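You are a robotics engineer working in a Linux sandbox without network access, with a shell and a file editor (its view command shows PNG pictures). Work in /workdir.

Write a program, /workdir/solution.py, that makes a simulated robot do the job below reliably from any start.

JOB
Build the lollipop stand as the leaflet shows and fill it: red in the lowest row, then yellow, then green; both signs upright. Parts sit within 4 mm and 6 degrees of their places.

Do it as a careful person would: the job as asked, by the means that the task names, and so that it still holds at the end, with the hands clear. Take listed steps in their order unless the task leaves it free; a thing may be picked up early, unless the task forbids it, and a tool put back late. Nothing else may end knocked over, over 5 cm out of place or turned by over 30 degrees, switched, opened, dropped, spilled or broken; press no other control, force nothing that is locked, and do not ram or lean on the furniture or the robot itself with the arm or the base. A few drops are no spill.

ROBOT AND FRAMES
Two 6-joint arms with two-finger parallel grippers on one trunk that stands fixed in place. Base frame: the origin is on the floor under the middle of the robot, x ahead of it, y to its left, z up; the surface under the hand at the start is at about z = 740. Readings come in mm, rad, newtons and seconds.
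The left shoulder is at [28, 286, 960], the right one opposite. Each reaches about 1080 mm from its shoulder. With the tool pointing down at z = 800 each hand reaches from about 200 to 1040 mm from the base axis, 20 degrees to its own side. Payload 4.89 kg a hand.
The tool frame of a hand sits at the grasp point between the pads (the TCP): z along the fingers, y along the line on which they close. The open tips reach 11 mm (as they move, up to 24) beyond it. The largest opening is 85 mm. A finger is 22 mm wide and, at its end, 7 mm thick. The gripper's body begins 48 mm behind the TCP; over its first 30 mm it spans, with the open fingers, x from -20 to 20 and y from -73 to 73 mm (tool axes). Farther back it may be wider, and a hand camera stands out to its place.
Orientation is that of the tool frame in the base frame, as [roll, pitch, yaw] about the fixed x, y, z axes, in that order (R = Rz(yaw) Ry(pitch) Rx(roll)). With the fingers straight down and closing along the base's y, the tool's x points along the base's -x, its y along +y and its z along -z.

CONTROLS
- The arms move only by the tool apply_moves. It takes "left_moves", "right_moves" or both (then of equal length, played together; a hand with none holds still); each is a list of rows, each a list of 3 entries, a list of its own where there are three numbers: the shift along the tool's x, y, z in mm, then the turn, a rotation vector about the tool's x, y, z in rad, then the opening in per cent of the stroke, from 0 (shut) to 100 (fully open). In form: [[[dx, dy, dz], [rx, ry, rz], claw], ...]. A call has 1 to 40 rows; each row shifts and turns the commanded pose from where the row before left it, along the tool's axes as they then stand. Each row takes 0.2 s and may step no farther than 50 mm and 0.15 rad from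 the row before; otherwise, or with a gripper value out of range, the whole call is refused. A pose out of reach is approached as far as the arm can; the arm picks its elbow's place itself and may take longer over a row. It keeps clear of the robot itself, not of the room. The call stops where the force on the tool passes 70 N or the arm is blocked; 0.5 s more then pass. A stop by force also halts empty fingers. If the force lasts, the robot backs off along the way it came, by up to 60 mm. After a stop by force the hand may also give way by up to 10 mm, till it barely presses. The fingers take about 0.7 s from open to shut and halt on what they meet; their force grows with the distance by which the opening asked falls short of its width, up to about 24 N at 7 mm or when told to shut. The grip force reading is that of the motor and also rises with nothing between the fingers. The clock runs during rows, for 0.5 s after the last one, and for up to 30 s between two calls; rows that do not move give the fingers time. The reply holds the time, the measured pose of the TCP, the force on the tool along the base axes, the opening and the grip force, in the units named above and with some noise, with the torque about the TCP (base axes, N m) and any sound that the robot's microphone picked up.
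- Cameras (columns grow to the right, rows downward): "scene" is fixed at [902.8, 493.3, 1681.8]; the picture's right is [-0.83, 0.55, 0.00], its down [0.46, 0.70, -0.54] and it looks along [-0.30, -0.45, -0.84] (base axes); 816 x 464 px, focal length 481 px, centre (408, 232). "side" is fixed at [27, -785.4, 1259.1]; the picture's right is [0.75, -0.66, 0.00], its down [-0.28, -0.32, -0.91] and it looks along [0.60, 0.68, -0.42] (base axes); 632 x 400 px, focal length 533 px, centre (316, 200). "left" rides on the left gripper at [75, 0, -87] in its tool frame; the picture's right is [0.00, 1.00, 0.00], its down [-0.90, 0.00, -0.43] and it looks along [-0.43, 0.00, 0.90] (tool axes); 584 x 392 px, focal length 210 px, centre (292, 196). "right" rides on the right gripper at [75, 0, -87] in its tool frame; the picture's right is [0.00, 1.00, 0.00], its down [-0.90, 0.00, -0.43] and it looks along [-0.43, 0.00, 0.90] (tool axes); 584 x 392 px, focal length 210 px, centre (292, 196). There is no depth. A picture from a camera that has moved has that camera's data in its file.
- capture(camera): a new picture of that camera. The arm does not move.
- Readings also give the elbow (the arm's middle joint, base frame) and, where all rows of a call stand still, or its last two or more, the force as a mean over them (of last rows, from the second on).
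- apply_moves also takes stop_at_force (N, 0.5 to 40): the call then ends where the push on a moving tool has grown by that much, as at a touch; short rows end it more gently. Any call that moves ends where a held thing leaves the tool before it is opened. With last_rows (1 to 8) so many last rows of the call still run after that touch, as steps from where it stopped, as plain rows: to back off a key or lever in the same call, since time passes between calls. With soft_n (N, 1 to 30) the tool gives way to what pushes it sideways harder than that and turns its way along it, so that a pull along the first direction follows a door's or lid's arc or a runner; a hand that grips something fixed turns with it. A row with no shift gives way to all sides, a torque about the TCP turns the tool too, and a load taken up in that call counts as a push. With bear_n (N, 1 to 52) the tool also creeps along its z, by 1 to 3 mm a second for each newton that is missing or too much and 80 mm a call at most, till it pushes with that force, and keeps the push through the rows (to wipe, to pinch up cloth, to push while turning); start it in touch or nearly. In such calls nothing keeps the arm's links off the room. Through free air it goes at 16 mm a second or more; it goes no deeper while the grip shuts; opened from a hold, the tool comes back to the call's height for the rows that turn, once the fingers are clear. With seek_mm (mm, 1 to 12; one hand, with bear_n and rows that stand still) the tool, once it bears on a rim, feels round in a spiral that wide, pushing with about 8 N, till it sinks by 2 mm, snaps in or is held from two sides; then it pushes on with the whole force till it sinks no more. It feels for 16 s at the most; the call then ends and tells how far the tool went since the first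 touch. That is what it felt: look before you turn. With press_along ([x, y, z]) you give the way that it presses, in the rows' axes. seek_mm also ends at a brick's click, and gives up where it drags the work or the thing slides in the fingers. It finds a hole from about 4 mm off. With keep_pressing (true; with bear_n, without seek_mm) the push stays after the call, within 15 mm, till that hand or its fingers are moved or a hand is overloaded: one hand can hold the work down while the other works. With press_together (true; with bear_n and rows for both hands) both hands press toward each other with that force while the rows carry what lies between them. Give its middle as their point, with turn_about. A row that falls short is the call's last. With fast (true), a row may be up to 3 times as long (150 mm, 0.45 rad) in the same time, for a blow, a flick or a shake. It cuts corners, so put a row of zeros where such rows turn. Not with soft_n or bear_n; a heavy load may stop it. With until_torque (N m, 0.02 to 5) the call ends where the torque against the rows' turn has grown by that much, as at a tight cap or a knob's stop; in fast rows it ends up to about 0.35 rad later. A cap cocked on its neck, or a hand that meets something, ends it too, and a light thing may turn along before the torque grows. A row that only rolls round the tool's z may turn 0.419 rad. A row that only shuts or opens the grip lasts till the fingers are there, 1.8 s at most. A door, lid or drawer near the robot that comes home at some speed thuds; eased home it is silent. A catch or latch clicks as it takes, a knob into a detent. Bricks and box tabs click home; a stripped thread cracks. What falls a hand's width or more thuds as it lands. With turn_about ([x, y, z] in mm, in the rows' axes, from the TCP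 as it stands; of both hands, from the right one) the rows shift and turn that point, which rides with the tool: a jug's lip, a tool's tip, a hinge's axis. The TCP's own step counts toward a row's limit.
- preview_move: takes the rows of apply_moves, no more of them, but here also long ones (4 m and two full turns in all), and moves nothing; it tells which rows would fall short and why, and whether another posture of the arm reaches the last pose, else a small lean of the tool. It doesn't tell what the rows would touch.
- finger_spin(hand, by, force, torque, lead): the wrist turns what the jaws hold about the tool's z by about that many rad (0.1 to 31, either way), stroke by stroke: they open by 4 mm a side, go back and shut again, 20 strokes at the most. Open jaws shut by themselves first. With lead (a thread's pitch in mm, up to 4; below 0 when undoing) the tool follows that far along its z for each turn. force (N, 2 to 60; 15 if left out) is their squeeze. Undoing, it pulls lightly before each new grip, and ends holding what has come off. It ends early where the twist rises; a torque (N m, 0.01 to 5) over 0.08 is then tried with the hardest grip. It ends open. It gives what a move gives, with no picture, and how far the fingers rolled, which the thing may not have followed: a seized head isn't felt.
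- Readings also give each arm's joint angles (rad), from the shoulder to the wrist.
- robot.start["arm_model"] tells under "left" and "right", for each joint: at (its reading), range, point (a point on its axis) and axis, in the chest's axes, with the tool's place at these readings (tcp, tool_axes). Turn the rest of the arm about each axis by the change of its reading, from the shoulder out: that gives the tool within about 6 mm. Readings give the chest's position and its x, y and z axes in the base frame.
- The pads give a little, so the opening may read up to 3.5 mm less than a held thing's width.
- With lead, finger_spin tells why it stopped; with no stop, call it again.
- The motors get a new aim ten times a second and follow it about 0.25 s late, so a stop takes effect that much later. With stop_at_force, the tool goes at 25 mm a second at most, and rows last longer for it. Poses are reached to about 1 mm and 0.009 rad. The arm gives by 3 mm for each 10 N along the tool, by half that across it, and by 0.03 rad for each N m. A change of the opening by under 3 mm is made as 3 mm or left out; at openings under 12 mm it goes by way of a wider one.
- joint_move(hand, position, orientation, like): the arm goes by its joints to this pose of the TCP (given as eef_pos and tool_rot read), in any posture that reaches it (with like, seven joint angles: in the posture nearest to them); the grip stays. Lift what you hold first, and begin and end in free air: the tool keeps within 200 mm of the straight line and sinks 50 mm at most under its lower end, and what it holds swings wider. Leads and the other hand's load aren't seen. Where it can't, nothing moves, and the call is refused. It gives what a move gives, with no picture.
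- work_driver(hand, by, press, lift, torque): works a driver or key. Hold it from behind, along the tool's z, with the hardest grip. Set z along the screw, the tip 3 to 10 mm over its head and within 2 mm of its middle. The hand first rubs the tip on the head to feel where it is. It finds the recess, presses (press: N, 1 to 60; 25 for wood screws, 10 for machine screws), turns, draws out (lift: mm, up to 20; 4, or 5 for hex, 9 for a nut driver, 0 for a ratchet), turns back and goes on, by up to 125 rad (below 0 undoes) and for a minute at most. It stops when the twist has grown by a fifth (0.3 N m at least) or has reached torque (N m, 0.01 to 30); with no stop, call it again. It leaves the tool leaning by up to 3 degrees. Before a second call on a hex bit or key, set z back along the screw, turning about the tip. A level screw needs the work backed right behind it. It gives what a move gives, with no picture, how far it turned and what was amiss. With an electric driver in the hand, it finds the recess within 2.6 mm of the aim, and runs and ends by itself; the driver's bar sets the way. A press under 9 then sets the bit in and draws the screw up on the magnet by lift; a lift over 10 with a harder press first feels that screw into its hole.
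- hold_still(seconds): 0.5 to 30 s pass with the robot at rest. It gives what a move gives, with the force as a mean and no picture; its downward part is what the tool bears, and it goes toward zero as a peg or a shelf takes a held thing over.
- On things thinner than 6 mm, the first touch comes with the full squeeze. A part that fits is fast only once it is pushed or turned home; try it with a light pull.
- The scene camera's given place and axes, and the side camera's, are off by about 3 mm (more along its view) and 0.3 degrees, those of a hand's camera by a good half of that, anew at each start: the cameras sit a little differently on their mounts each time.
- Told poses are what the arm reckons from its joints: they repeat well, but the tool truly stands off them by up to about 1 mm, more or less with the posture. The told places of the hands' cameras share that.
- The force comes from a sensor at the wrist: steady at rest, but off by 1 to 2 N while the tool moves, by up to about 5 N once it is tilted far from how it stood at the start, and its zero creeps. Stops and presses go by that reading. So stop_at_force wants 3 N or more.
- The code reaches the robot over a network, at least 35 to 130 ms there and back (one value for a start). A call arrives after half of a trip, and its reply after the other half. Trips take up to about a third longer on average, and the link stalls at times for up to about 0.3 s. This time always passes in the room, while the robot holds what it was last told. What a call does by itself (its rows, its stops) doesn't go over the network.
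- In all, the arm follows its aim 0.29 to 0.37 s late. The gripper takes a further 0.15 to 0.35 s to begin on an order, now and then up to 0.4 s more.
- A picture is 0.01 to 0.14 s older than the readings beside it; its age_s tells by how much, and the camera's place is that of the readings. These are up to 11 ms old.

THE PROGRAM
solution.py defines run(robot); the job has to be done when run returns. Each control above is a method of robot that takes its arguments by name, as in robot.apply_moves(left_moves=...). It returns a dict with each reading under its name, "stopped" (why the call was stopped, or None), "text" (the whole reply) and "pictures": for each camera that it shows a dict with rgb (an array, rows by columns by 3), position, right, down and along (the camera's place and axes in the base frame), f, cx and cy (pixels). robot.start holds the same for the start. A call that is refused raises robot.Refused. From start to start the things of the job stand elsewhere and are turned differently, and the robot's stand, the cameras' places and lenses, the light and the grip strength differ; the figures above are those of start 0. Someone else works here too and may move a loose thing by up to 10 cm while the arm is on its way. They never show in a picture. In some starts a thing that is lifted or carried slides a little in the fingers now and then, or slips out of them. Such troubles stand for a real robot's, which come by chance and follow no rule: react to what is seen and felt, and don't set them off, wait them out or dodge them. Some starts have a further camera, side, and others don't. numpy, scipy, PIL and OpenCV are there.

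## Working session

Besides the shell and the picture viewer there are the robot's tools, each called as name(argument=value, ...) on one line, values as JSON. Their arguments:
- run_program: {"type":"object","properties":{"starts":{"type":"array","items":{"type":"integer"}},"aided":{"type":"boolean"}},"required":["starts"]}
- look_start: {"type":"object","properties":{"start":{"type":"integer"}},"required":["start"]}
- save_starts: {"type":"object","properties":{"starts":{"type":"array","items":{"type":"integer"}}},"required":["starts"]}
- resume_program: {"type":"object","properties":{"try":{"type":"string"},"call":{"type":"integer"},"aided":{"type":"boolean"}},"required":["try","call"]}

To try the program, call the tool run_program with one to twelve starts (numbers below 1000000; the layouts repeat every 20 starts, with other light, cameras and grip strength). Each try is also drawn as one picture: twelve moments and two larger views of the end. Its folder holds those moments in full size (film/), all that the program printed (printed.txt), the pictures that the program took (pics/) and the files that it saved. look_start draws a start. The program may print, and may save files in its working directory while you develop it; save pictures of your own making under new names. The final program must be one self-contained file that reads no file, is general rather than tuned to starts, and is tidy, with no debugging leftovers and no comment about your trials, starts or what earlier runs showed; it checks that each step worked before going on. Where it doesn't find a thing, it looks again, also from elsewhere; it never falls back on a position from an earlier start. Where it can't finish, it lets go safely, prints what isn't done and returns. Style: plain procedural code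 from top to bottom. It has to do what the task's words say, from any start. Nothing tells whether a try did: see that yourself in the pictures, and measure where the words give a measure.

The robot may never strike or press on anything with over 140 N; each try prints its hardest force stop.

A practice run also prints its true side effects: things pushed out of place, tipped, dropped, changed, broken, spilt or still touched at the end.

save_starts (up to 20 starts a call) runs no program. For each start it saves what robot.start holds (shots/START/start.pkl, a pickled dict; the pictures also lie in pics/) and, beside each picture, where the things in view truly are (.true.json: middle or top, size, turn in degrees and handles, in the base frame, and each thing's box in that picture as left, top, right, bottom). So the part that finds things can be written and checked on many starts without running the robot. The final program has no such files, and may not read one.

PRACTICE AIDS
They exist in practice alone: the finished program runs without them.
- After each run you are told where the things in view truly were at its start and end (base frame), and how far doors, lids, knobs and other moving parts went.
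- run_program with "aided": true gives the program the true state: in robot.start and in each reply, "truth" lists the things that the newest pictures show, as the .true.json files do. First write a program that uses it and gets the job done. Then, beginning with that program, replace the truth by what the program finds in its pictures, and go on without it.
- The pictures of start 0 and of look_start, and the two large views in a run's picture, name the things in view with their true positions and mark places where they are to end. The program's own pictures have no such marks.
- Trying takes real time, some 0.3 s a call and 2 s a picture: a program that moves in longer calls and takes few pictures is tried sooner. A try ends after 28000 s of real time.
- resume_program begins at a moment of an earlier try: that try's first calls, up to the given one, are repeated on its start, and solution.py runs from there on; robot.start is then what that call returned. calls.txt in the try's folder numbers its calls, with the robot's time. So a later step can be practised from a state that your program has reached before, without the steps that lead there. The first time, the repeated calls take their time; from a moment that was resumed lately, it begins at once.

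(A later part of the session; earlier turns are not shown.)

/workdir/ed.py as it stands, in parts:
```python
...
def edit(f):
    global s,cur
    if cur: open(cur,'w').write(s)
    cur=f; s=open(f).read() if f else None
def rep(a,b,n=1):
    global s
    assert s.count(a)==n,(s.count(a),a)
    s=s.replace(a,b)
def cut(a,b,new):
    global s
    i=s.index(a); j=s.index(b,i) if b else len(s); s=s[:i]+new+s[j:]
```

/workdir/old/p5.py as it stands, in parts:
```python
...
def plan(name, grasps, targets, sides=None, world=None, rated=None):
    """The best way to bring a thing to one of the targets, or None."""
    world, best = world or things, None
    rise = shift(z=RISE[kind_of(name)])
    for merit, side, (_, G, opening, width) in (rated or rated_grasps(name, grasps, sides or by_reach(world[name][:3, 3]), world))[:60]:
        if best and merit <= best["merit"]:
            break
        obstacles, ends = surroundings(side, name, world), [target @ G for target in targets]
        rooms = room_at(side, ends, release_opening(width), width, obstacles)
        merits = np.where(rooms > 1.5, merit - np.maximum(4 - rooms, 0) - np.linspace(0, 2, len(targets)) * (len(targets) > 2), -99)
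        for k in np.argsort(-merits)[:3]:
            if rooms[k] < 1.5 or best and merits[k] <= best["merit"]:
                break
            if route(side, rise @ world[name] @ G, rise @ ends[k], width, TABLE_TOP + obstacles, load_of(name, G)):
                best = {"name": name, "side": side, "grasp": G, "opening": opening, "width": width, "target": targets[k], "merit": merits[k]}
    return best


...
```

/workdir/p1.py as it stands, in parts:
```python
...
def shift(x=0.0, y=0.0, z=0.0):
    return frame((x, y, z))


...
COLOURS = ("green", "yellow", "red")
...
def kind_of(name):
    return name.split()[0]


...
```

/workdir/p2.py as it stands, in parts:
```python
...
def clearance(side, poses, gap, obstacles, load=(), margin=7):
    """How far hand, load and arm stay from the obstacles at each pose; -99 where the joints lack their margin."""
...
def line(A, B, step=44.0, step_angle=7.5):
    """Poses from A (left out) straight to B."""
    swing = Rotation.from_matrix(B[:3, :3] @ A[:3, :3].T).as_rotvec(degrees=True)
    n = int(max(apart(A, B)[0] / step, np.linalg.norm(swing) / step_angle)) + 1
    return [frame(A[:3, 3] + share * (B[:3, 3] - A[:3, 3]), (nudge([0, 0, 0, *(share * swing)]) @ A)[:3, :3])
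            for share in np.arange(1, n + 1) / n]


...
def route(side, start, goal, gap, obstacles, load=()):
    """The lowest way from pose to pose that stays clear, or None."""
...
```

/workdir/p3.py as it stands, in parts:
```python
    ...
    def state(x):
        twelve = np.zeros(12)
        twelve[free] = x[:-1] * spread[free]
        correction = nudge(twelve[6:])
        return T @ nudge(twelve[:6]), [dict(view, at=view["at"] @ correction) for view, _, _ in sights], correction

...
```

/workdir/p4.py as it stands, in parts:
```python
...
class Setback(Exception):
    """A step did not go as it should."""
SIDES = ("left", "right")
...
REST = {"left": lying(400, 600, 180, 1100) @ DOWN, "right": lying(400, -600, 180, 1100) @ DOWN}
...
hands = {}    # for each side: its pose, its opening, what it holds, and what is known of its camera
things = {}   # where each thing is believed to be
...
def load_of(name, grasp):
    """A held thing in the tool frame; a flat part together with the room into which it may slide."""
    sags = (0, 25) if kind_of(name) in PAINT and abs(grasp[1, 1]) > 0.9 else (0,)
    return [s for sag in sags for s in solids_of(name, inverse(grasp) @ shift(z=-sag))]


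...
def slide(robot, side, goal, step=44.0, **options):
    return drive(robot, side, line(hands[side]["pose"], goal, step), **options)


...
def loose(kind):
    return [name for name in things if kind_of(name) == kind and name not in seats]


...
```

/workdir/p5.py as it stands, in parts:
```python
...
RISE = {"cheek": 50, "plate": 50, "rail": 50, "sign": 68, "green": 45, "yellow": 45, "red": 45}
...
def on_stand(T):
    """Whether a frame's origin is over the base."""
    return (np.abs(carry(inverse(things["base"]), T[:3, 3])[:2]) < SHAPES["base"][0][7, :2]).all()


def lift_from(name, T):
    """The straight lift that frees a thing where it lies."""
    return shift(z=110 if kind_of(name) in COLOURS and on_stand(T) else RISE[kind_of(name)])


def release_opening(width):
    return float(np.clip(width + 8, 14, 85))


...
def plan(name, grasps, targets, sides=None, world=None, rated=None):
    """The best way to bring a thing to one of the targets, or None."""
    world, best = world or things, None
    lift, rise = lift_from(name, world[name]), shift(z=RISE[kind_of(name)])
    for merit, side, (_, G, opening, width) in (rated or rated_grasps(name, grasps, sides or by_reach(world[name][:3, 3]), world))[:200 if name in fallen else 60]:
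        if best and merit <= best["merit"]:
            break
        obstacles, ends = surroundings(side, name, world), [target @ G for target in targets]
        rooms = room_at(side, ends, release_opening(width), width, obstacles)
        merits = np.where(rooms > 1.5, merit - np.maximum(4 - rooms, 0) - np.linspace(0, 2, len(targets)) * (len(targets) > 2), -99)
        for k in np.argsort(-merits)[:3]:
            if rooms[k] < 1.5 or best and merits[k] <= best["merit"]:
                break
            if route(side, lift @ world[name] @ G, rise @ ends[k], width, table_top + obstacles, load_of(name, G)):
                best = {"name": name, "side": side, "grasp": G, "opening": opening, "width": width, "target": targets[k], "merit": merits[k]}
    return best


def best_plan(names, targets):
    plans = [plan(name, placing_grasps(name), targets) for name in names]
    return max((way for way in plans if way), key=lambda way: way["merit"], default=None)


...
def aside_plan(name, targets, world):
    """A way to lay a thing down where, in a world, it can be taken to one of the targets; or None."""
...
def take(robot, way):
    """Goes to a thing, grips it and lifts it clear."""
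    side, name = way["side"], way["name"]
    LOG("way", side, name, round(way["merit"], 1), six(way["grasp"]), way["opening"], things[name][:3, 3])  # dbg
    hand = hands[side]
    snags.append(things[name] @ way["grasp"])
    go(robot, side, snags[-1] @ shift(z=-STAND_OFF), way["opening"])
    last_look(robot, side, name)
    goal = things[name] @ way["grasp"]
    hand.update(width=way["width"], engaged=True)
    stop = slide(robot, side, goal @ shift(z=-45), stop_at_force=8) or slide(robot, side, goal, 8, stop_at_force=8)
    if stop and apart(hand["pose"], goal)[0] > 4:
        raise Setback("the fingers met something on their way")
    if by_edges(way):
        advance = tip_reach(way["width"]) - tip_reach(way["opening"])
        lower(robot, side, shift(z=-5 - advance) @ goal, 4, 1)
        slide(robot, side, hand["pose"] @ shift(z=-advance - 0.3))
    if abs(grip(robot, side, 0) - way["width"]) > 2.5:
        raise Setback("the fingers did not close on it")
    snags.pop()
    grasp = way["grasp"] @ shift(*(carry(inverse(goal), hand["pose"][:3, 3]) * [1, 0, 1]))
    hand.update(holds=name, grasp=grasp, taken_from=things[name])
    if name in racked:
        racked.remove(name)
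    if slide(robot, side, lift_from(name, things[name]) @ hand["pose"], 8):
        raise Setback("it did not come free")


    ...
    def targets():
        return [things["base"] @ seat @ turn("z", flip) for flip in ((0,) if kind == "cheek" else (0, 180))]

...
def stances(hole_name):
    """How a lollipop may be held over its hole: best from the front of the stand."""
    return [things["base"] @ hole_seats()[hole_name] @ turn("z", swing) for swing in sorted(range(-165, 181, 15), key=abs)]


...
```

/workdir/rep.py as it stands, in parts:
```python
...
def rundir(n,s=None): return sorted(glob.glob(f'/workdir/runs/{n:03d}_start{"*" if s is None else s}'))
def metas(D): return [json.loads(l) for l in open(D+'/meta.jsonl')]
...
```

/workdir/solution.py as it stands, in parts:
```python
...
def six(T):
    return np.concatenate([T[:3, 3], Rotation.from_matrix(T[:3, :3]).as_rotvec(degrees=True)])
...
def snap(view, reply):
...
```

View /workdir/v/a.png

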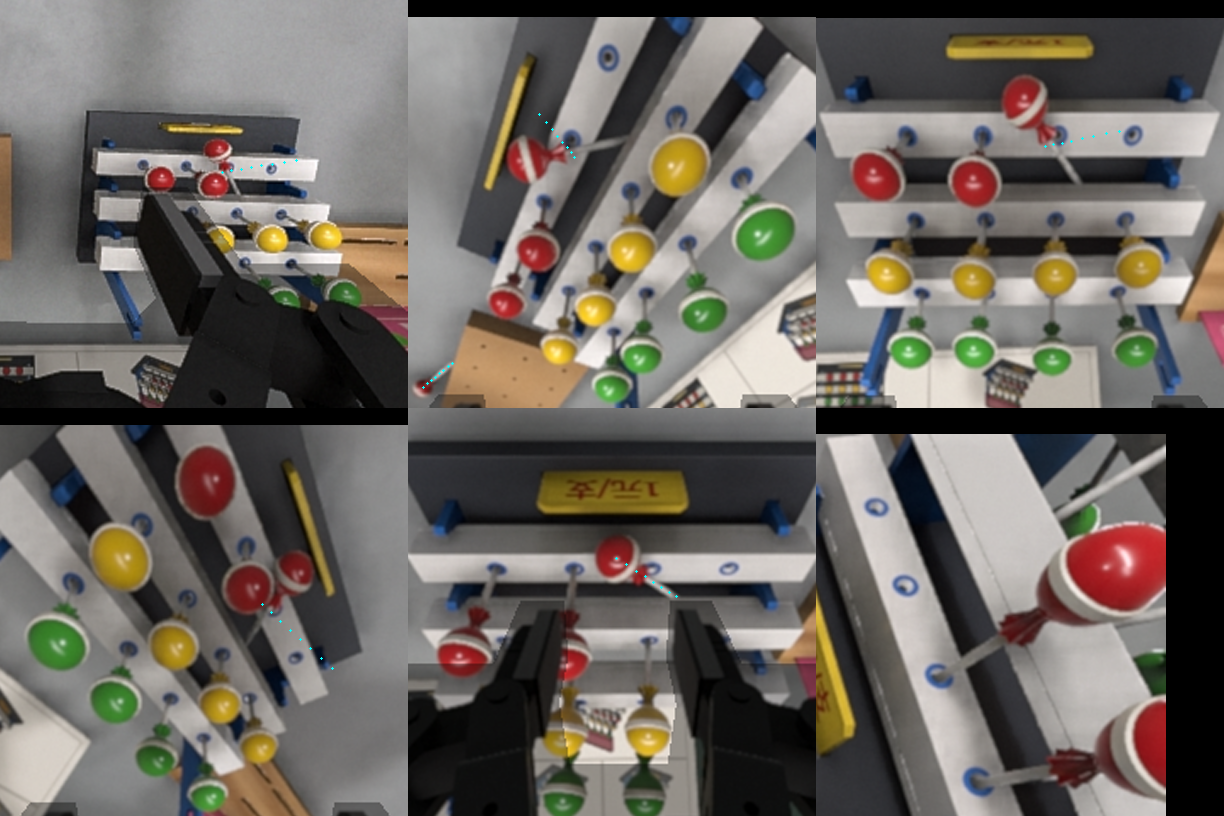

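```bash
cd /workdir; python - <<'EOF'
exec(open('ed.py').read())
edit('p5.py')
cut('def lift_from','def release_opening','''def way_out(side, name, T, grasp, obstacles):
    """The shifts that free a thing: straight up, but a lollipop on the stand may first need drawing out along its stick."""
    def room(pull):
        path = line(T, shift(*(-pull * T[:3, 2])) @ T, 6)
        path = path[1:] + line(path[-1], shift(z=110) @ path[-1], 6)
        return min(clearance(side, np.array(path) @ grasp, 25, obstacles, load_of(name, grasp)).min(), 1) - 0.02 * pull

    if kind_of(name) not in COLOURS or not on_stand(T):
        return [shift(z=RISE[kind_of(name)])]
    drawn = shift(*(-max((0, 15, 30, 45, 60), key=room) * T[:3, 2]))
    return [drawn, shift(z=110) @ drawn]


''')
rep('''    lift, rise = lift_from(name, world[name]), shift(z=RISE[kind_of(name)])
''','''    rise = shift(z=RISE[kind_of(name)])
''')
rep('''        for k in np.argsort(-merits)[:3]:
''','''        out = way_out(side, name, world[name], G, obstacles)
        for k in np.argsort(-merits)[:3]:
''')
rep('''route(side, lift @ world[name] @ G,''','''route(side, out[-1] @ world[name] @ G,''')
rep('''                best = {"name": name, "side": side, "grasp": G, "opening": opening, "width": width, "target": targets[k], "merit": merits[k]}
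''','''                best = {"name": name, "side": side, "grasp": G, "opening": opening, "width": width, "out": out,
                        "target": targets[k], "merit": merits[k]}
''')
rep('''    if slide(robot, side, lift_from(name, things[name]) @ hand["pose"], 8):
        raise Setback("it did not come free")
''','''    for pose in np.array(way["out"]) @ hand["pose"]:
        if slide(robot, side, pose, 8):
            raise Setback("it did not come free")
''')
edit(None)
EOF
cat > t8.py <<'EOF'
exec(open('rep.py').read())
for side in SIDES: hands[side]={"opening":85.0,"holds":None,"width":0.0,"engaged":False,"pose":REST[side],"gap":85}
for r,s,k,c in ((39,31,152,'red'),(39,31,148,'red'),(35,34,11,'green'),(34,34,100,'green')):
    M=metas(rundir(r,s)[0]); state(M[k]); n=[n for n in loose(c) if on_stand(things[n])][0]; t=time.time()
    for w in (aside_plan(n,stances(c+' lollipop 4'),things),best_plan([n],stances(c+' lollipop 4'))):
        print(r,k,w and (round(w['merit'],1),[o[:3,3] for o in w['out']]),round(time.time()-t))
EOF
python t8.py
cat > final.sh <<'EOF'
#!/bin/bash
# final.sh : the clean build
cd /workdir; cat p1.py p2.py p3.py p4.py p5.py | grep -v '# dbg$' > solution.py && python -m py_compile solution.py && python -m pyflakes solution.py 2>/dev/null; grep -n 'LOG\|snap(\|six(' solution.py; wc solution.py
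EOF
chmod +x final.sh; ./final.sh; sed -n '/^# -* finding a part that lies anyhow/,/^# -* finding lollipops/p' p3.py
```

```text
39 152 (np.float64(4.9), [array([-12. ,  -8.4,   3.2]), array([-12. ,  -8.4, 113.2])]) 7
39 152 (np.float64(0.9), [array([-12. ,  -8.4,   3.2]), array([-12. ,  -8.4, 113.2])]) 7
39 148 None 90
39 148 (np.float64(6.2), [array([ 0., -0., -0.]), array([  0.,   0., 110.])]) 90
35 11 (np.float64(-2.7), [array([-14.1,  11.4,  41.2]), array([-14.1,  11.4, 151.2])]) 22
35 11 (np.float64(-6.1), [array([-14.1,  11.4,  41.2]), array([-14.1,  11.4, 151.2])]) 22
34 100 None 6
34 100 None 6
  1958  13478 100651 solution.py
# ---------------------------------------------------------------- finding a part that lies anyhow

PAINT = {"cheek": "blue", "plate": "yellow", "sign": "pink"}


def scattered(frames, kind, shifts, turns, chance):
    """The frames, each shifted and turned about the part's middle at random."""
    changes, sizes = np.tile(np.eye(4), (len(frames), 1, 1)), chance.normal(size=(2, len(frames), 3)) * (chance.random((2, len(frames), 3)) < 0.6)
    changes[:, :3, :3] = Rotation.from_rotvec(sizes[0] * turns, degrees=True).as_matrix()
    changes[:, :3, 3] = middle_of(kind) - changes[:, :3, :3] @ middle_of(kind) + sizes[1] * shifts
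    return frames @ changes


def lowest(kind, frames):
    return (np.vstack(SHAPES[kind]) @ frames[:, 2, :3].T).min(0) + frames[:, 2, 3]


def likely_frames(views, kind, chance, count=15000):
    """Frames from which to begin the search for a part: where its colour shows, or for a rail, a light bar."""
    if kind == "rail":
        return np.array([shift(z=z - 25) @ T for z in (25, 37, 55, 80, 105)
                         for _, T in search(views, rim_probes("white", 118, 12, z, 25), range(0, 180, 3), cell=4, count=4)])
    levels = np.array([3, 12, 22, 32, 45, 60, 80, 100, 130, 160, 200])
    maps = [plan_map(views, kind, TABLE + z, WORK_AREA, 4) for z in levels]
    weights = np.array([cv2.blur(share * seen / (seen + 0.7), (3, 3)) for share, seen in maps], float) ** 8 + 1e-30
    k, i, j = np.unravel_index(chance.choice(weights.size, count, p=weights.ravel() / weights.sum()), weights.shape)
    attitudes = chance.uniform(-180, 180, (count, 3))
    attitudes[::3, :2], attitudes[1::3, 1] = 0, 0
    attitudes[1::3, 0] = np.copysign(90, attitudes[1::3, 0])
    frames = np.tile(np.eye(4), (count, 1, 1))
    frames[:, :3, :3] = Rotation.from_euler("xyz", attitudes, degrees=True).as_matrix()
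    within = middle_of(kind) + chance.uniform(-0.45, 0.45, (count, 3)) * np.ptp(np.vstack(SHAPES[kind]), axis=0)
    frames[:, :3, 3] = np.c_[WORK_AREA[0] + 4 * i, WORK_AREA[2] + 4 * j, TABLE + levels[k]] - (frames[:, :3, :3] @ within[..., None])[..., 0]
    frames[:, 2, 3] += np.where(lowest(kind, frames) < TABLE + 28, TABLE + chance.choice([0, 0, 6, 18], count) - lowest(kind, frames), 0)
    return frames


def cover_scores(views, kind, frames, count):
    """For each frame of a flat part: the pixels within it that have its colour, less those that have not."""
    corners, size = np.array(SHAPES[kind]), np.ptp(SHAPES[kind], axis=(0, 1))
    points = corners.min((0, 1)) * [1, 0, 0] + (np.arange(count)[:, None] * [0.754878, 0, 0.56984]) % 1 * size
    points = points[((points[:, None] >= corners[:, 0]) & (points[:, None] <= corners[:, 7])).all(2).any(1)]
    points, total = points @ frames[:, :3, :3].transpose(0, 2, 1) + frames[:, None, :3, 3], 0
    for view in views:
        pixels, seen = sighted(view, points)
        rays = points.mean(1) - view["at"][:3, 3]
        scale = view["f"] ** 2 / np.maximum((rays ** 2).sum(1), 1e4) * (np.abs((unit(rays) * frames[:, :3, 1]).sum(1)) + 0.06)
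        total = total + scale * (seen * (2 * sample(channel(view, kind), pixels) - 1)).sum(1)
    return total * size[0] * size[2] / count / len(views)


def bar_scores(views, frames):
    """For each frame of a rail: in how many hundredths of its rim its top is lighter than what lies around it."""
    rims = np.array([[(x, y * (12 + gap), 25) for x in range(-110, 111, 20) for y in (-1, 1)]
                     + [(x * (118 + gap), y, 25) for x in (-1, 1) for y in (-8, -3, 3, 8)] for gap in (-3.5, 3.5)])
    points, total, count = rims[:, None] @ frames[:, :3, :3].transpose(0, 2, 1) + frames[:, None, :3, 3], 0, 0.5
    for view in views:
        pixels, seen = sighted(view, points)
        inside, outside = sample(channel(view, "white"), pixels)
        total, count = total + seen.all(0) * np.clip((inside - outside) / 25, -1, 1), count + seen.all(0)
    return 100 * (total / count).mean(1)


def hunt(views, kind, guesses, stand):
    """The best frame of a part and its score, by random climbs from guesses and from all over the table."""
    def rate(frames, count):
        scores = bar_scores(views, frames) if kind == "rail" else cover_scores(views, kind, frames, count)
        heights = lowest(kind, frames) - TABLE
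        floating = (heights > 32) & (np.linalg.norm(frames[:, :2, 3] - stand[:2, 3], axis=1) > 200)
        return scores - 10 * np.maximum(-3 - heights, 0) - 0.7 * floating * np.abs(scores)

    chance = np.random.default_rng(len(views))
    frames = np.vstack([np.reshape(guesses, (-1, 4, 4)), likely_frames(views, kind, chance)])
    scores = rate(frames, 40) + 1e4 * (np.arange(len(frames)) < len(guesses))
    turns = np.array([0, 0.5, 0.5]) if kind == "rail" else 60 / np.linalg.norm(middle_of(kind) + [30, 0, 0])
    for step in (14, 13, 12, 11, 10, 9, 8, 7, 6, 5, 4, 3, 3, 2, 2, 1.5, 1):
        kept, count = frames[np.argsort(-scores)[:int(step ** 2 / 2) + 2]], int(700 / step)
        frames = np.vstack([kept, scattered(np.tile(kept, (200000 // count // len(kept), 1, 1)), kind, 0.7 * step, turns * step, chance)])
        scores = rate(frames, count).reshape(-1, len(kept))
        frames, scores = frames.reshape(-1, len(kept), 4, 4)[scores.argmax(0), np.arange(len(kept))], scores.max(0)
    return frames[scores.argmax()], scores.max()


def print_upward(views, kind, T):
    """A sign's frame, turned if need be so that its print lies in the upper part."""
    def paint_below(T):
        half, _, height = np.max(SHAPES[kind], (0, 1))
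        share, seen = shown(views, "is " + PAINT[kind], carry(T, [(x * half, 0, z * height) for x in np.linspace(-0.6, 0.6, 30) for z in (0.24, 0.28, 0.32)]))
        return np.where(seen, share, 0.85).mean()

    LOG("print", [round(float(paint_below(U)), 2) for U in (T, T @ turned(kind, "y", 180))])  # dbg
    return max((T, T @ turned(kind, "y", 180)), key=paint_below)


# ---------------------------------------------------------------- finding lollipops
```

```bash
cd /workdir && ls && ./final.sh && wc -l solution.py && python3 -m py_compile solution.py && grep -n "dbg\|LOG\|truth" solution.py | head
```

```text
__pycache__
build.sh
dbg.py
e1.py
ed.py
exc.py
exl.py
exp.py
exp2.py
exp_asm.py
exs.py
final.sh
geo.py
kin.py
lf.sh
lg.sh
lib0.py
mont.py
off.py
old
ortho.py
p1.py
p2.py
p3.py
p4.py
p5.py
pics
rep.py
res.py
runs
shots
solution.py
start0
t1.py
t2.py
t3.py
t4.py
t5.py
t6.py
t7.py
t8.py
t9.py
tr.py
v
  1958  13478 100651 solution.py
1958 solution.py
```

run_program(starts=[115,116,117,118,119])

```text
start 115: the program ran to its end; ended at 1232 s after 607 calls; force stops 0; side effects: none; picture: runs/040_start115/film.png
truly, at the start (base frame, mm): stand base middle [598.0, -117.0, 749.0], turned -89.0 degrees; stepped cheek middle [769.0, 224.0, 826.0], turned -105.0 degrees; stepped cheek middle [724.0, 236.0, 826.0], turned -105.0 degrees; price plate middle [693.0, 115.0, 767.0], turned -105.0 degrees; pink sign middle [801.0, 174.0, 793.0], turned -105.0 degrees; white rail middle [378.0, 64.0, 752.0], turned 177.0 degrees; strawberry lollipop middle [804.0, -528.0, 748.0], turned -33.0 degrees; strawberry lollipop middle [443.0, -130.0, 748.0], turned -10.0 degrees; strawberry lollipop middle [748.0, -328.0, 748.0], turned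 34.0 degrees; strawberry lollipop middle [457.0, -478.0, 748.0], turned 172.0 degrees; white rail middle [369.0, 216.0, 752.0], turned -75.0 degrees; lemon lollipop middle [519.0, -326.0, 748.0], turned -165.0 degrees; lemon lollipop middle [400.0, -518.0, 748.0], turned -178.0 degrees; lemon lollipop middle [770.0, -145.0, 748.0], turned -119.0 degrees; lemon lollipop middle [432.0, -349.0, 748.0], turned 153.0 degrees; white rail middle [571.0, 214.0, 752.0], turned -119.0 degrees
truly, at the end (base frame, mm): stand base middle [598.0, -117.0, 749.0], turned -89.0 degrees; stepped cheek middle [606.0, -17.0, 826.0], turned 1.0 degrees; stepped cheek middle [608.0, -217.0, 826.0], turned 1.0 degrees; price plate middle [517.0, -119.0, 767.0], turned -89.0 degrees; pink sign middle [670.0, -116.0, 923.0], turned -89.0 degrees; white rail middle [598.0, -117.0, 807.0], turned 91.0 degrees; strawberry lollipop middle [555.0, -47.0, 821.0], turned 77.0 degrees; strawberry lollipop middle [558.0, -188.0, 821.0], turned 107.0 degrees; strawberry lollipop middle [554.0, -94.0, 821.0], turned 106.0 degrees; strawberry lollipop middle [558.0, -139.0, 821.0], turned 44.0 degrees; white rail middle [556.0, -117.0, 783.0], turned -89.0 degrees; lemon lollipop middle [595.0, -47.0, 845.0], turned 76.0 degrees; lemon lollipop middle [596.0, -138.0, 845.0], turned 74.0 degrees; lemon lollipop middle [595.0, -96.0, 845.0], turned 76.0 degrees; lemon lollipop middle [596.0, -188.0, 845.0], turned 76.0 degrees; white rail middle [639.0, -116.0, 831.0], turned -89.0 degrees
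The stand is built and filled.

start 116: the program ran to its end; ended at 1429 s after 700 calls; force stops 0; side effects: none; picture: runs/040_start116/film.png
truly, at the start (base frame, mm): stand base middle [576.0, -16.0, 749.0], turned -95.0 degrees; stepped cheek middle [804.0, 307.0, 826.0], turned -71.0 degrees; stepped cheek middle [761.0, 291.0, 826.0], turned -71.0 degrees; price plate middle [803.0, 174.0, 767.0], turned -71.0 degrees; pink sign middle [859.0, 284.0, 793.0], turned -71.0 degrees; white rail middle [536.0, 301.0, 752.0], turned -87.0 degrees; strawberry lollipop middle [447.0, -302.0, 748.0], turned -90.0 degrees; strawberry lollipop middle [614.0, -404.0, 764.0], turned 38.0 degrees; strawberry lollipop middle [610.0, -480.0, 748.0], turned 170.0 degrees; strawberry lollipop middle [751.0, -309.0, 748.0], turned 173.0 degrees; white rail middle [638.0, 263.0, 752.0], turned 112.0 degrees; lemon lollipop middle [761.0, -121.0, 748.0], turned -165.0 degrees; lemon lollipop middle [386.0, -210.0, 748.0], turned -2.0 degrees; lemon lollipop middle [525.0, -371.0, 748.0], turned -178.0 degrees; lemon lollipop middle [761.0, -10.0, 748.0], turned -122.0 degrees; white rail middle [369.0, 179.0, 752.0], turned -87.0 degrees
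truly, at the end (base frame, mm): stand base middle [576.0, -16.0, 749.0], turned -95.0 degrees; stepped cheek middle [594.0, 82.0, 826.0], turned -5.0 degrees; stepped cheek middle [576.0, -117.0, 826.0], turned -5.0 degrees; price plate middle [496.0, -9.0, 767.0], turned -95.0 degrees; pink sign middle [647.0, -22.0, 923.0], turned -95.0 degrees; white rail middle [618.0, -20.0, 831.0], turned -95.0 degrees; strawberry lollipop middle [537.0, 56.0, 821.0], turned 70.0 degrees; strawberry lollipop middle [534.0, 8.0, 821.0], turned -21.0 degrees; strawberry lollipop middle [529.0, -37.0, 821.0], turned 70.0 degrees; strawberry lollipop middle [525.0, -79.0, 821.0], turned 100.0 degrees; white rail middle [533.0, -12.0, 783.0], turned 85.0 degrees; lemon lollipop middle [572.0, -88.0, 845.0], turned 100.0 degrees; lemon lollipop middle [576.0, -42.0, 845.0], turned 100.0 degrees; lemon lollipop middle [579.0, 52.0, 845.0], turned 40.0 degrees; lemon lollipop middle [580.0, 5.0, 845.0], turned 101.0 degrees; white rail middle [576.0, -17.0, 807.0], turned -95.0 degrees
a rail: it slipped out of the fingers
yellow lollipop 4: no grasp is free
The stand is built and filled.

start 117: the program ran to its end; ended at 1207 s after 611 calls; force stops 0; side effects: lollipop block tipped; picture: runs/040_start117/film.png
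truly, at the start (base frame, mm): stand base middle [650.0, 29.0, 749.0], turned 176.0 degrees; stepped cheek middle [749.0, 361.0, 826.0], turned -95.0 degrees; stepped cheek middle [703.0, 365.0, 826.0], turned -95.0 degrees; price plate middle [692.0, 241.0, 767.0], turned -95.0 degrees; pink sign middle [789.0, 317.0, 793.0], turned -95.0 degrees; white rail middle [536.0, 334.0, 752.0], turned -102.0 degrees; strawberry lollipop middle [444.0, -109.0, 748.0], turned 121.0 degrees; strawberry lollipop middle [656.0, -464.0, 748.0], turned -42.0 degrees; strawberry lollipop middle [516.0, -261.0, 748.0], turned -1.0 degrees; strawberry lollipop middle [685.0, -269.0, 790.0], turned -109.0 degrees; white rail middle [322.0, 70.0, 752.0], turned 113.0 degrees; lemon lollipop middle [713.0, -186.0, 748.0], turned -155.0 degrees; lemon lollipop middle [780.0, -148.0, 748.0], turned -15.0 degrees; lemon lollipop middle [624.0, -434.0, 748.0], turned -117.0 degrees; lemon lollipop middle [754.0, -278.0, 748.0], turned 115.0 degrees; white rail middle [634.0, 300.0, 752.0], turned -86.0 degrees
truly, at the end (base frame, mm): stand base middle [650.0, 29.0, 749.0], turned 176.0 degrees; stepped cheek middle [749.0, 13.0, 826.0], turned -94.0 degrees; stepped cheek middle [549.0, 25.0, 826.0], turned -94.0 degrees; price plate middle [655.0, 110.0, 767.0], turned 177.0 degrees; pink sign middle [789.0, 317.0, 793.0], turned -95.0 degrees; white rail middle [663.0, -12.0, 838.0], turned 176.0 degrees; strawberry lollipop middle [444.0, -109.0, 748.0], turned 121.0 degrees; strawberry lollipop middle [656.0, -464.0, 748.0], turned -42.0 degrees; strawberry lollipop middle [516.0, -261.0, 748.0], turned -1.0 degrees; strawberry lollipop middle [853.0, -416.0, 748.0], turned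 -166.0 degrees; white rail middle [652.0, 71.0, 784.0], turned -4.0 degrees; lemon lollipop middle [566.0, -18.0, 800.0], turned 15.0 degrees; lemon lollipop middle [300.0, -14.0, 748.0], turned -106.0 degrees; lemon lollipop middle [610.0, -43.0, 766.0], turned -93.0 degrees; lemon lollipop middle [720.0, 22.0, 845.0], turned 11.0 degrees; white rail middle [649.0, 29.0, 808.0], turned 176.0 degrees
red lollipop 1: it slipped out of the fingers
red lollipop 1: the block is not to be seen
red lollipop 1: the block is not to be seen
red lollipop 1: the block is not to be seen
red lollipop 1: the block is not to be seen
red lollipop 1: the block is not to be seen
red lollipop 1: the block is not to be seen
red lollipop 1: the block is not to be seen
Not done: red lollipop 1, and the steps after it.

start 118: the program ran to its end; ended at 1506 s after 768 calls; force stops 0; side effects: none; picture: runs/040_start118/film.png
truly, at the start (base frame, mm): stand base middle [600.0, -65.0, 749.0], turned -90.0 degrees; stepped cheek middle [726.0, 293.0, 826.0], turned -90.0 degrees; stepped cheek middle [680.0, 292.0, 826.0], turned -90.0 degrees; price plate middle [681.0, 167.0, 767.0], turned -90.0 degrees; pink sign middle [771.0, 253.0, 793.0], turned -90.0 degrees; white rail middle [550.0, 290.0, 752.0], turned 91.0 degrees; strawberry lollipop middle [687.0, -450.0, 748.0], turned -77.0 degrees; strawberry lollipop middle [774.0, -338.0, 748.0], turned 17.0 degrees; strawberry lollipop middle [712.0, -331.0, 748.0], turned 21.0 degrees; strawberry lollipop middle [464.0, -409.0, 748.0], turned 41.0 degrees; white rail middle [387.0, -2.0, 752.0], turned -129.0 degrees; lemon lollipop middle [762.0, -238.0, 748.0], turned -68.0 degrees; lemon lollipop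 middle [774.0, -157.0, 748.0], turned -98.0 degrees; lemon lollipop middle [556.0, -226.0, 748.0], turned -75.0 degrees; lemon lollipop middle [401.0, -264.0, 748.0], turned 124.0 degrees; white rail middle [632.0, 276.0, 752.0], turned 91.0 degrees
truly, at the end (base frame, mm): stand base middle [600.0, -65.0, 749.0], turned -90.0 degrees; stepped cheek middle [608.0, 35.0, 826.0], turned 0.0 degrees; stepped cheek middle [609.0, -165.0, 826.0], turned 0.0 degrees; price plate middle [519.0, -65.0, 767.0], turned -90.0 degrees; pink sign middle [670.0, -65.0, 923.0], turned -90.0 degrees; white rail middle [598.0, -65.0, 807.0], turned 90.0 degrees; strawberry lollipop middle [555.0, 3.0, 821.0], turned 76.0 degrees; strawberry lollipop middle [555.0, -42.0, 821.0], turned 77.0 degrees; strawberry lollipop middle [555.0, -87.0, 821.0], turned 60.0 degrees; strawberry lollipop middle [559.0, -135.0, 821.0], turned 103.0 degrees; white rail middle [557.0, -65.0, 783.0], turned -90.0 degrees; lemon lollipop middle [596.0, -86.0, 845.0], turned 75.0 degrees; lemon lollipop middle [596.0, 7.0, 845.0], turned 104.0 degrees; lemon lollipop middle [597.0, -136.0, 845.0], turned 75.0 degrees; lemon lollipop middle [596.0, -40.0, 845.0], turned 75.0 degrees; white rail middle [641.0, -65.0, 831.0], turned 90.0 degrees
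The stand is built and filled.

start 119: the program ran to its end; ended at 1466 s after 686 calls; force stops 0; side effects: none; picture: runs/040_start119/film.png
truly, at the start (base frame, mm): stand base middle [589.0, 110.0, 749.0], turned -179.0 degrees; stepped cheek middle [812.0, 430.0, 826.0], turned -86.0 degrees; stepped cheek middle [766.0, 427.0, 826.0], turned -86.0 degrees; price plate middle [775.0, 302.0, 767.0], turned -86.0 degrees; pink sign middle [859.0, 394.0, 793.0], turned -86.0 degrees; white rail middle [371.0, 322.0, 752.0], turned 90.0 degrees; strawberry lollipop middle [470.0, -341.0, 748.0], turned -61.0 degrees; strawberry lollipop middle [780.0, -30.0, 748.0], turned 19.0 degrees; strawberry lollipop middle [535.0, -342.0, 748.0], turned 99.0 degrees; strawberry lollipop middle [362.0, -180.0, 748.0], turned -39.0 degrees; white rail middle [469.0, 361.0, 752.0], turned -94.0 degrees; lemon lollipop middle [785.0, -334.0, 748.0], turned -75.0 degrees; lemon lollipop middle [626.0, -48.0, 748.0], turned 107.0 degrees; lemon lollipop middle [449.0, -92.0, 748.0], turned -152.0 degrees; lemon lollipop middle [507.0, -49.0, 748.0], turned 129.0 degrees; white rail middle [576.0, 407.0, 752.0], turned -96.0 degrees
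truly, at the end (base frame, mm): stand base middle [589.0, 110.0, 749.0], turned -179.0 degrees; stepped cheek middle [689.0, 103.0, 826.0], turned -89.0 degrees; stepped cheek middle [489.0, 99.0, 826.0], turned -89.0 degrees; price plate middle [588.0, 192.0, 767.0], turned 1.0 degrees; pink sign middle [591.0, 40.0, 923.0], turned -179.0 degrees; white rail middle [589.0, 69.0, 831.0], turned 1.0 degrees; strawberry lollipop middle [610.0, 155.0, 821.0], turned -14.0 degrees; strawberry lollipop middle [567.0, 155.0, 821.0], turned -13.0 degrees; strawberry lollipop middle [657.0, 156.0, 821.0], turned 16.0 degrees; strawberry lollipop middle [518.0, 154.0, 821.0], turned -14.0 degrees; white rail middle [589.0, 111.0, 807.0], turned -179.0 degrees; lemon lollipop middle [565.0, 112.0, 845.0], turned 0.0 degrees; lemon lollipop middle [660.0, 114.0, 845.0], turned -16.0 degrees; lemon lollipop middle [518.0, 111.0, 845.0], turned 0.0 degrees; lemon lollipop middle [614.0, 113.0, 845.0], turned -14.0 degrees; white rail middle [589.0, 153.0, 783.0], turned -179.0 degrees
The stand is built and filled.
```

View /workdir/runs/040_start117/film.png

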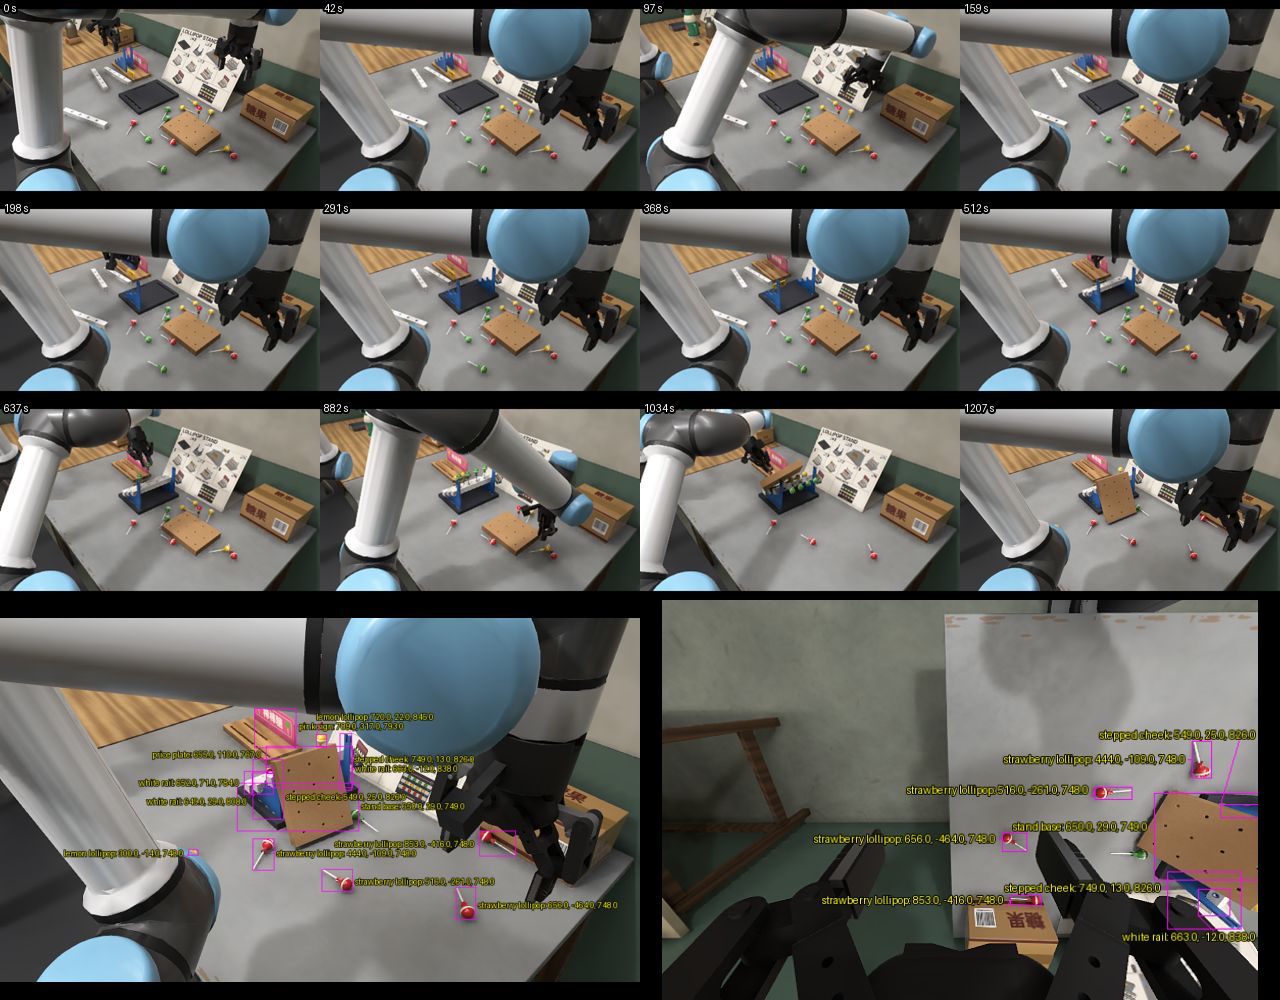

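```bash
cd /workdir && ls runs/040_start117 runs/040_start117/pics | head -80; tail -60 runs/040_start117/calls.txt | cut -c1-200
```

```text
runs/040_start117:
calls.txt
film
film.png
pics
printed.txt
solution.py

runs/040_start117/pics:
000_left.json
000_left.png
000_right.json
000_right.png
000_scene.json
000_scene.png
000_side.json
000_side.png
003_left.json
003_left.png
006_left.json
006_left.png
011_right.json
011_right.png
013_right.json
013_right.png
017_right.json
017_right.png
019_right.json
019_right.png
022_right.json
022_right.png
024_right.json
024_right.png
027_right.json
027_right.png
029_right.json
029_right.png
036_left.json
036_left.png
038_left.json
038_left.png
041_left.json
041_left.png
043_left.json
043_left.png
049_right.json
049_right.png
051_right.json
051_right.png
054_right.json
054_right.png
056_right.json
056_right.png
062_left.json
062_left.png
065_left.json
065_left.png
067_left.json
067_left.png
071_left.json
071_left.png
073_left.json
073_left.png
076_left.json
076_left.png
079_left.json
079_left.png
089_left.json
089_left.png
100_left.json
100_left.png
103_left.json
103_left.png
105_left.json
105_left.png
107_left.json
107_left.png
110_left.json
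110_left.png
112_left.json
552 1128.1 s apply_moves
553 1128.2 s capture
554 1130.2 s apply_moves
555 1130.3 s capture
556 1132.5 s apply_moves
557 1132.7 s capture
558 1134.5 s apply_moves
559 1134.6 s capture
560 1138.1 s apply_moves
561 1139.1 s apply_moves
562 1139.2 s capture
563 1141.9 s apply_moves
564 1142.0 s capture
565 1144.2 s apply_moves
566 1145.2 s apply_moves
567 1145.3 s capture
568 1147.1 s apply_moves
569 1147.3 s capture
570 1151.6 s apply_moves
571 1152.6 s apply_moves
572 1155.0 s apply_moves
573 1156.0 s apply_moves
574 1156.1 s capture
575 1157.9 s apply_moves
576 1158.0 s capture
577 1160.2 s apply_moves
578 1161.2 s apply_moves
579 1161.3 s capture
580 1163.2 s apply_moves
581 1164.1 s apply_moves
582 1164.2 s capture
583 1167.5 s apply_moves
584 1169.6 s apply_moves
585 1169.7 s capture
586 1172.5 s apply_moves
587 1173.5 s apply_moves
588 1173.6 s capture
589 1176.7 s apply_moves
590 1176.8 s capture
591 1179.6 s apply_moves
592 1179.7 s capture
593 1182.5 s apply_moves
594 1183.5 s apply_moves
595 1183.6 s capture
596 1185.4 s apply_moves
597 1185.5 s capture
598 1188.7 s apply_moves
599 1189.7 s apply_moves
600 1189.8 s capture
601 1192.5 s apply_moves
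602 1192.6 s capture
603 1195.8 s apply_moves
604 1196.8 s apply_moves
605 1199.5 s apply_moves
606 1199.5 s capture
607 1201.4 s apply_moves
608 1201.5 s capture
609 1205.0 s apply_moves
610 1206.0 s apply_moves
611 1207.0 s apply_moves
```

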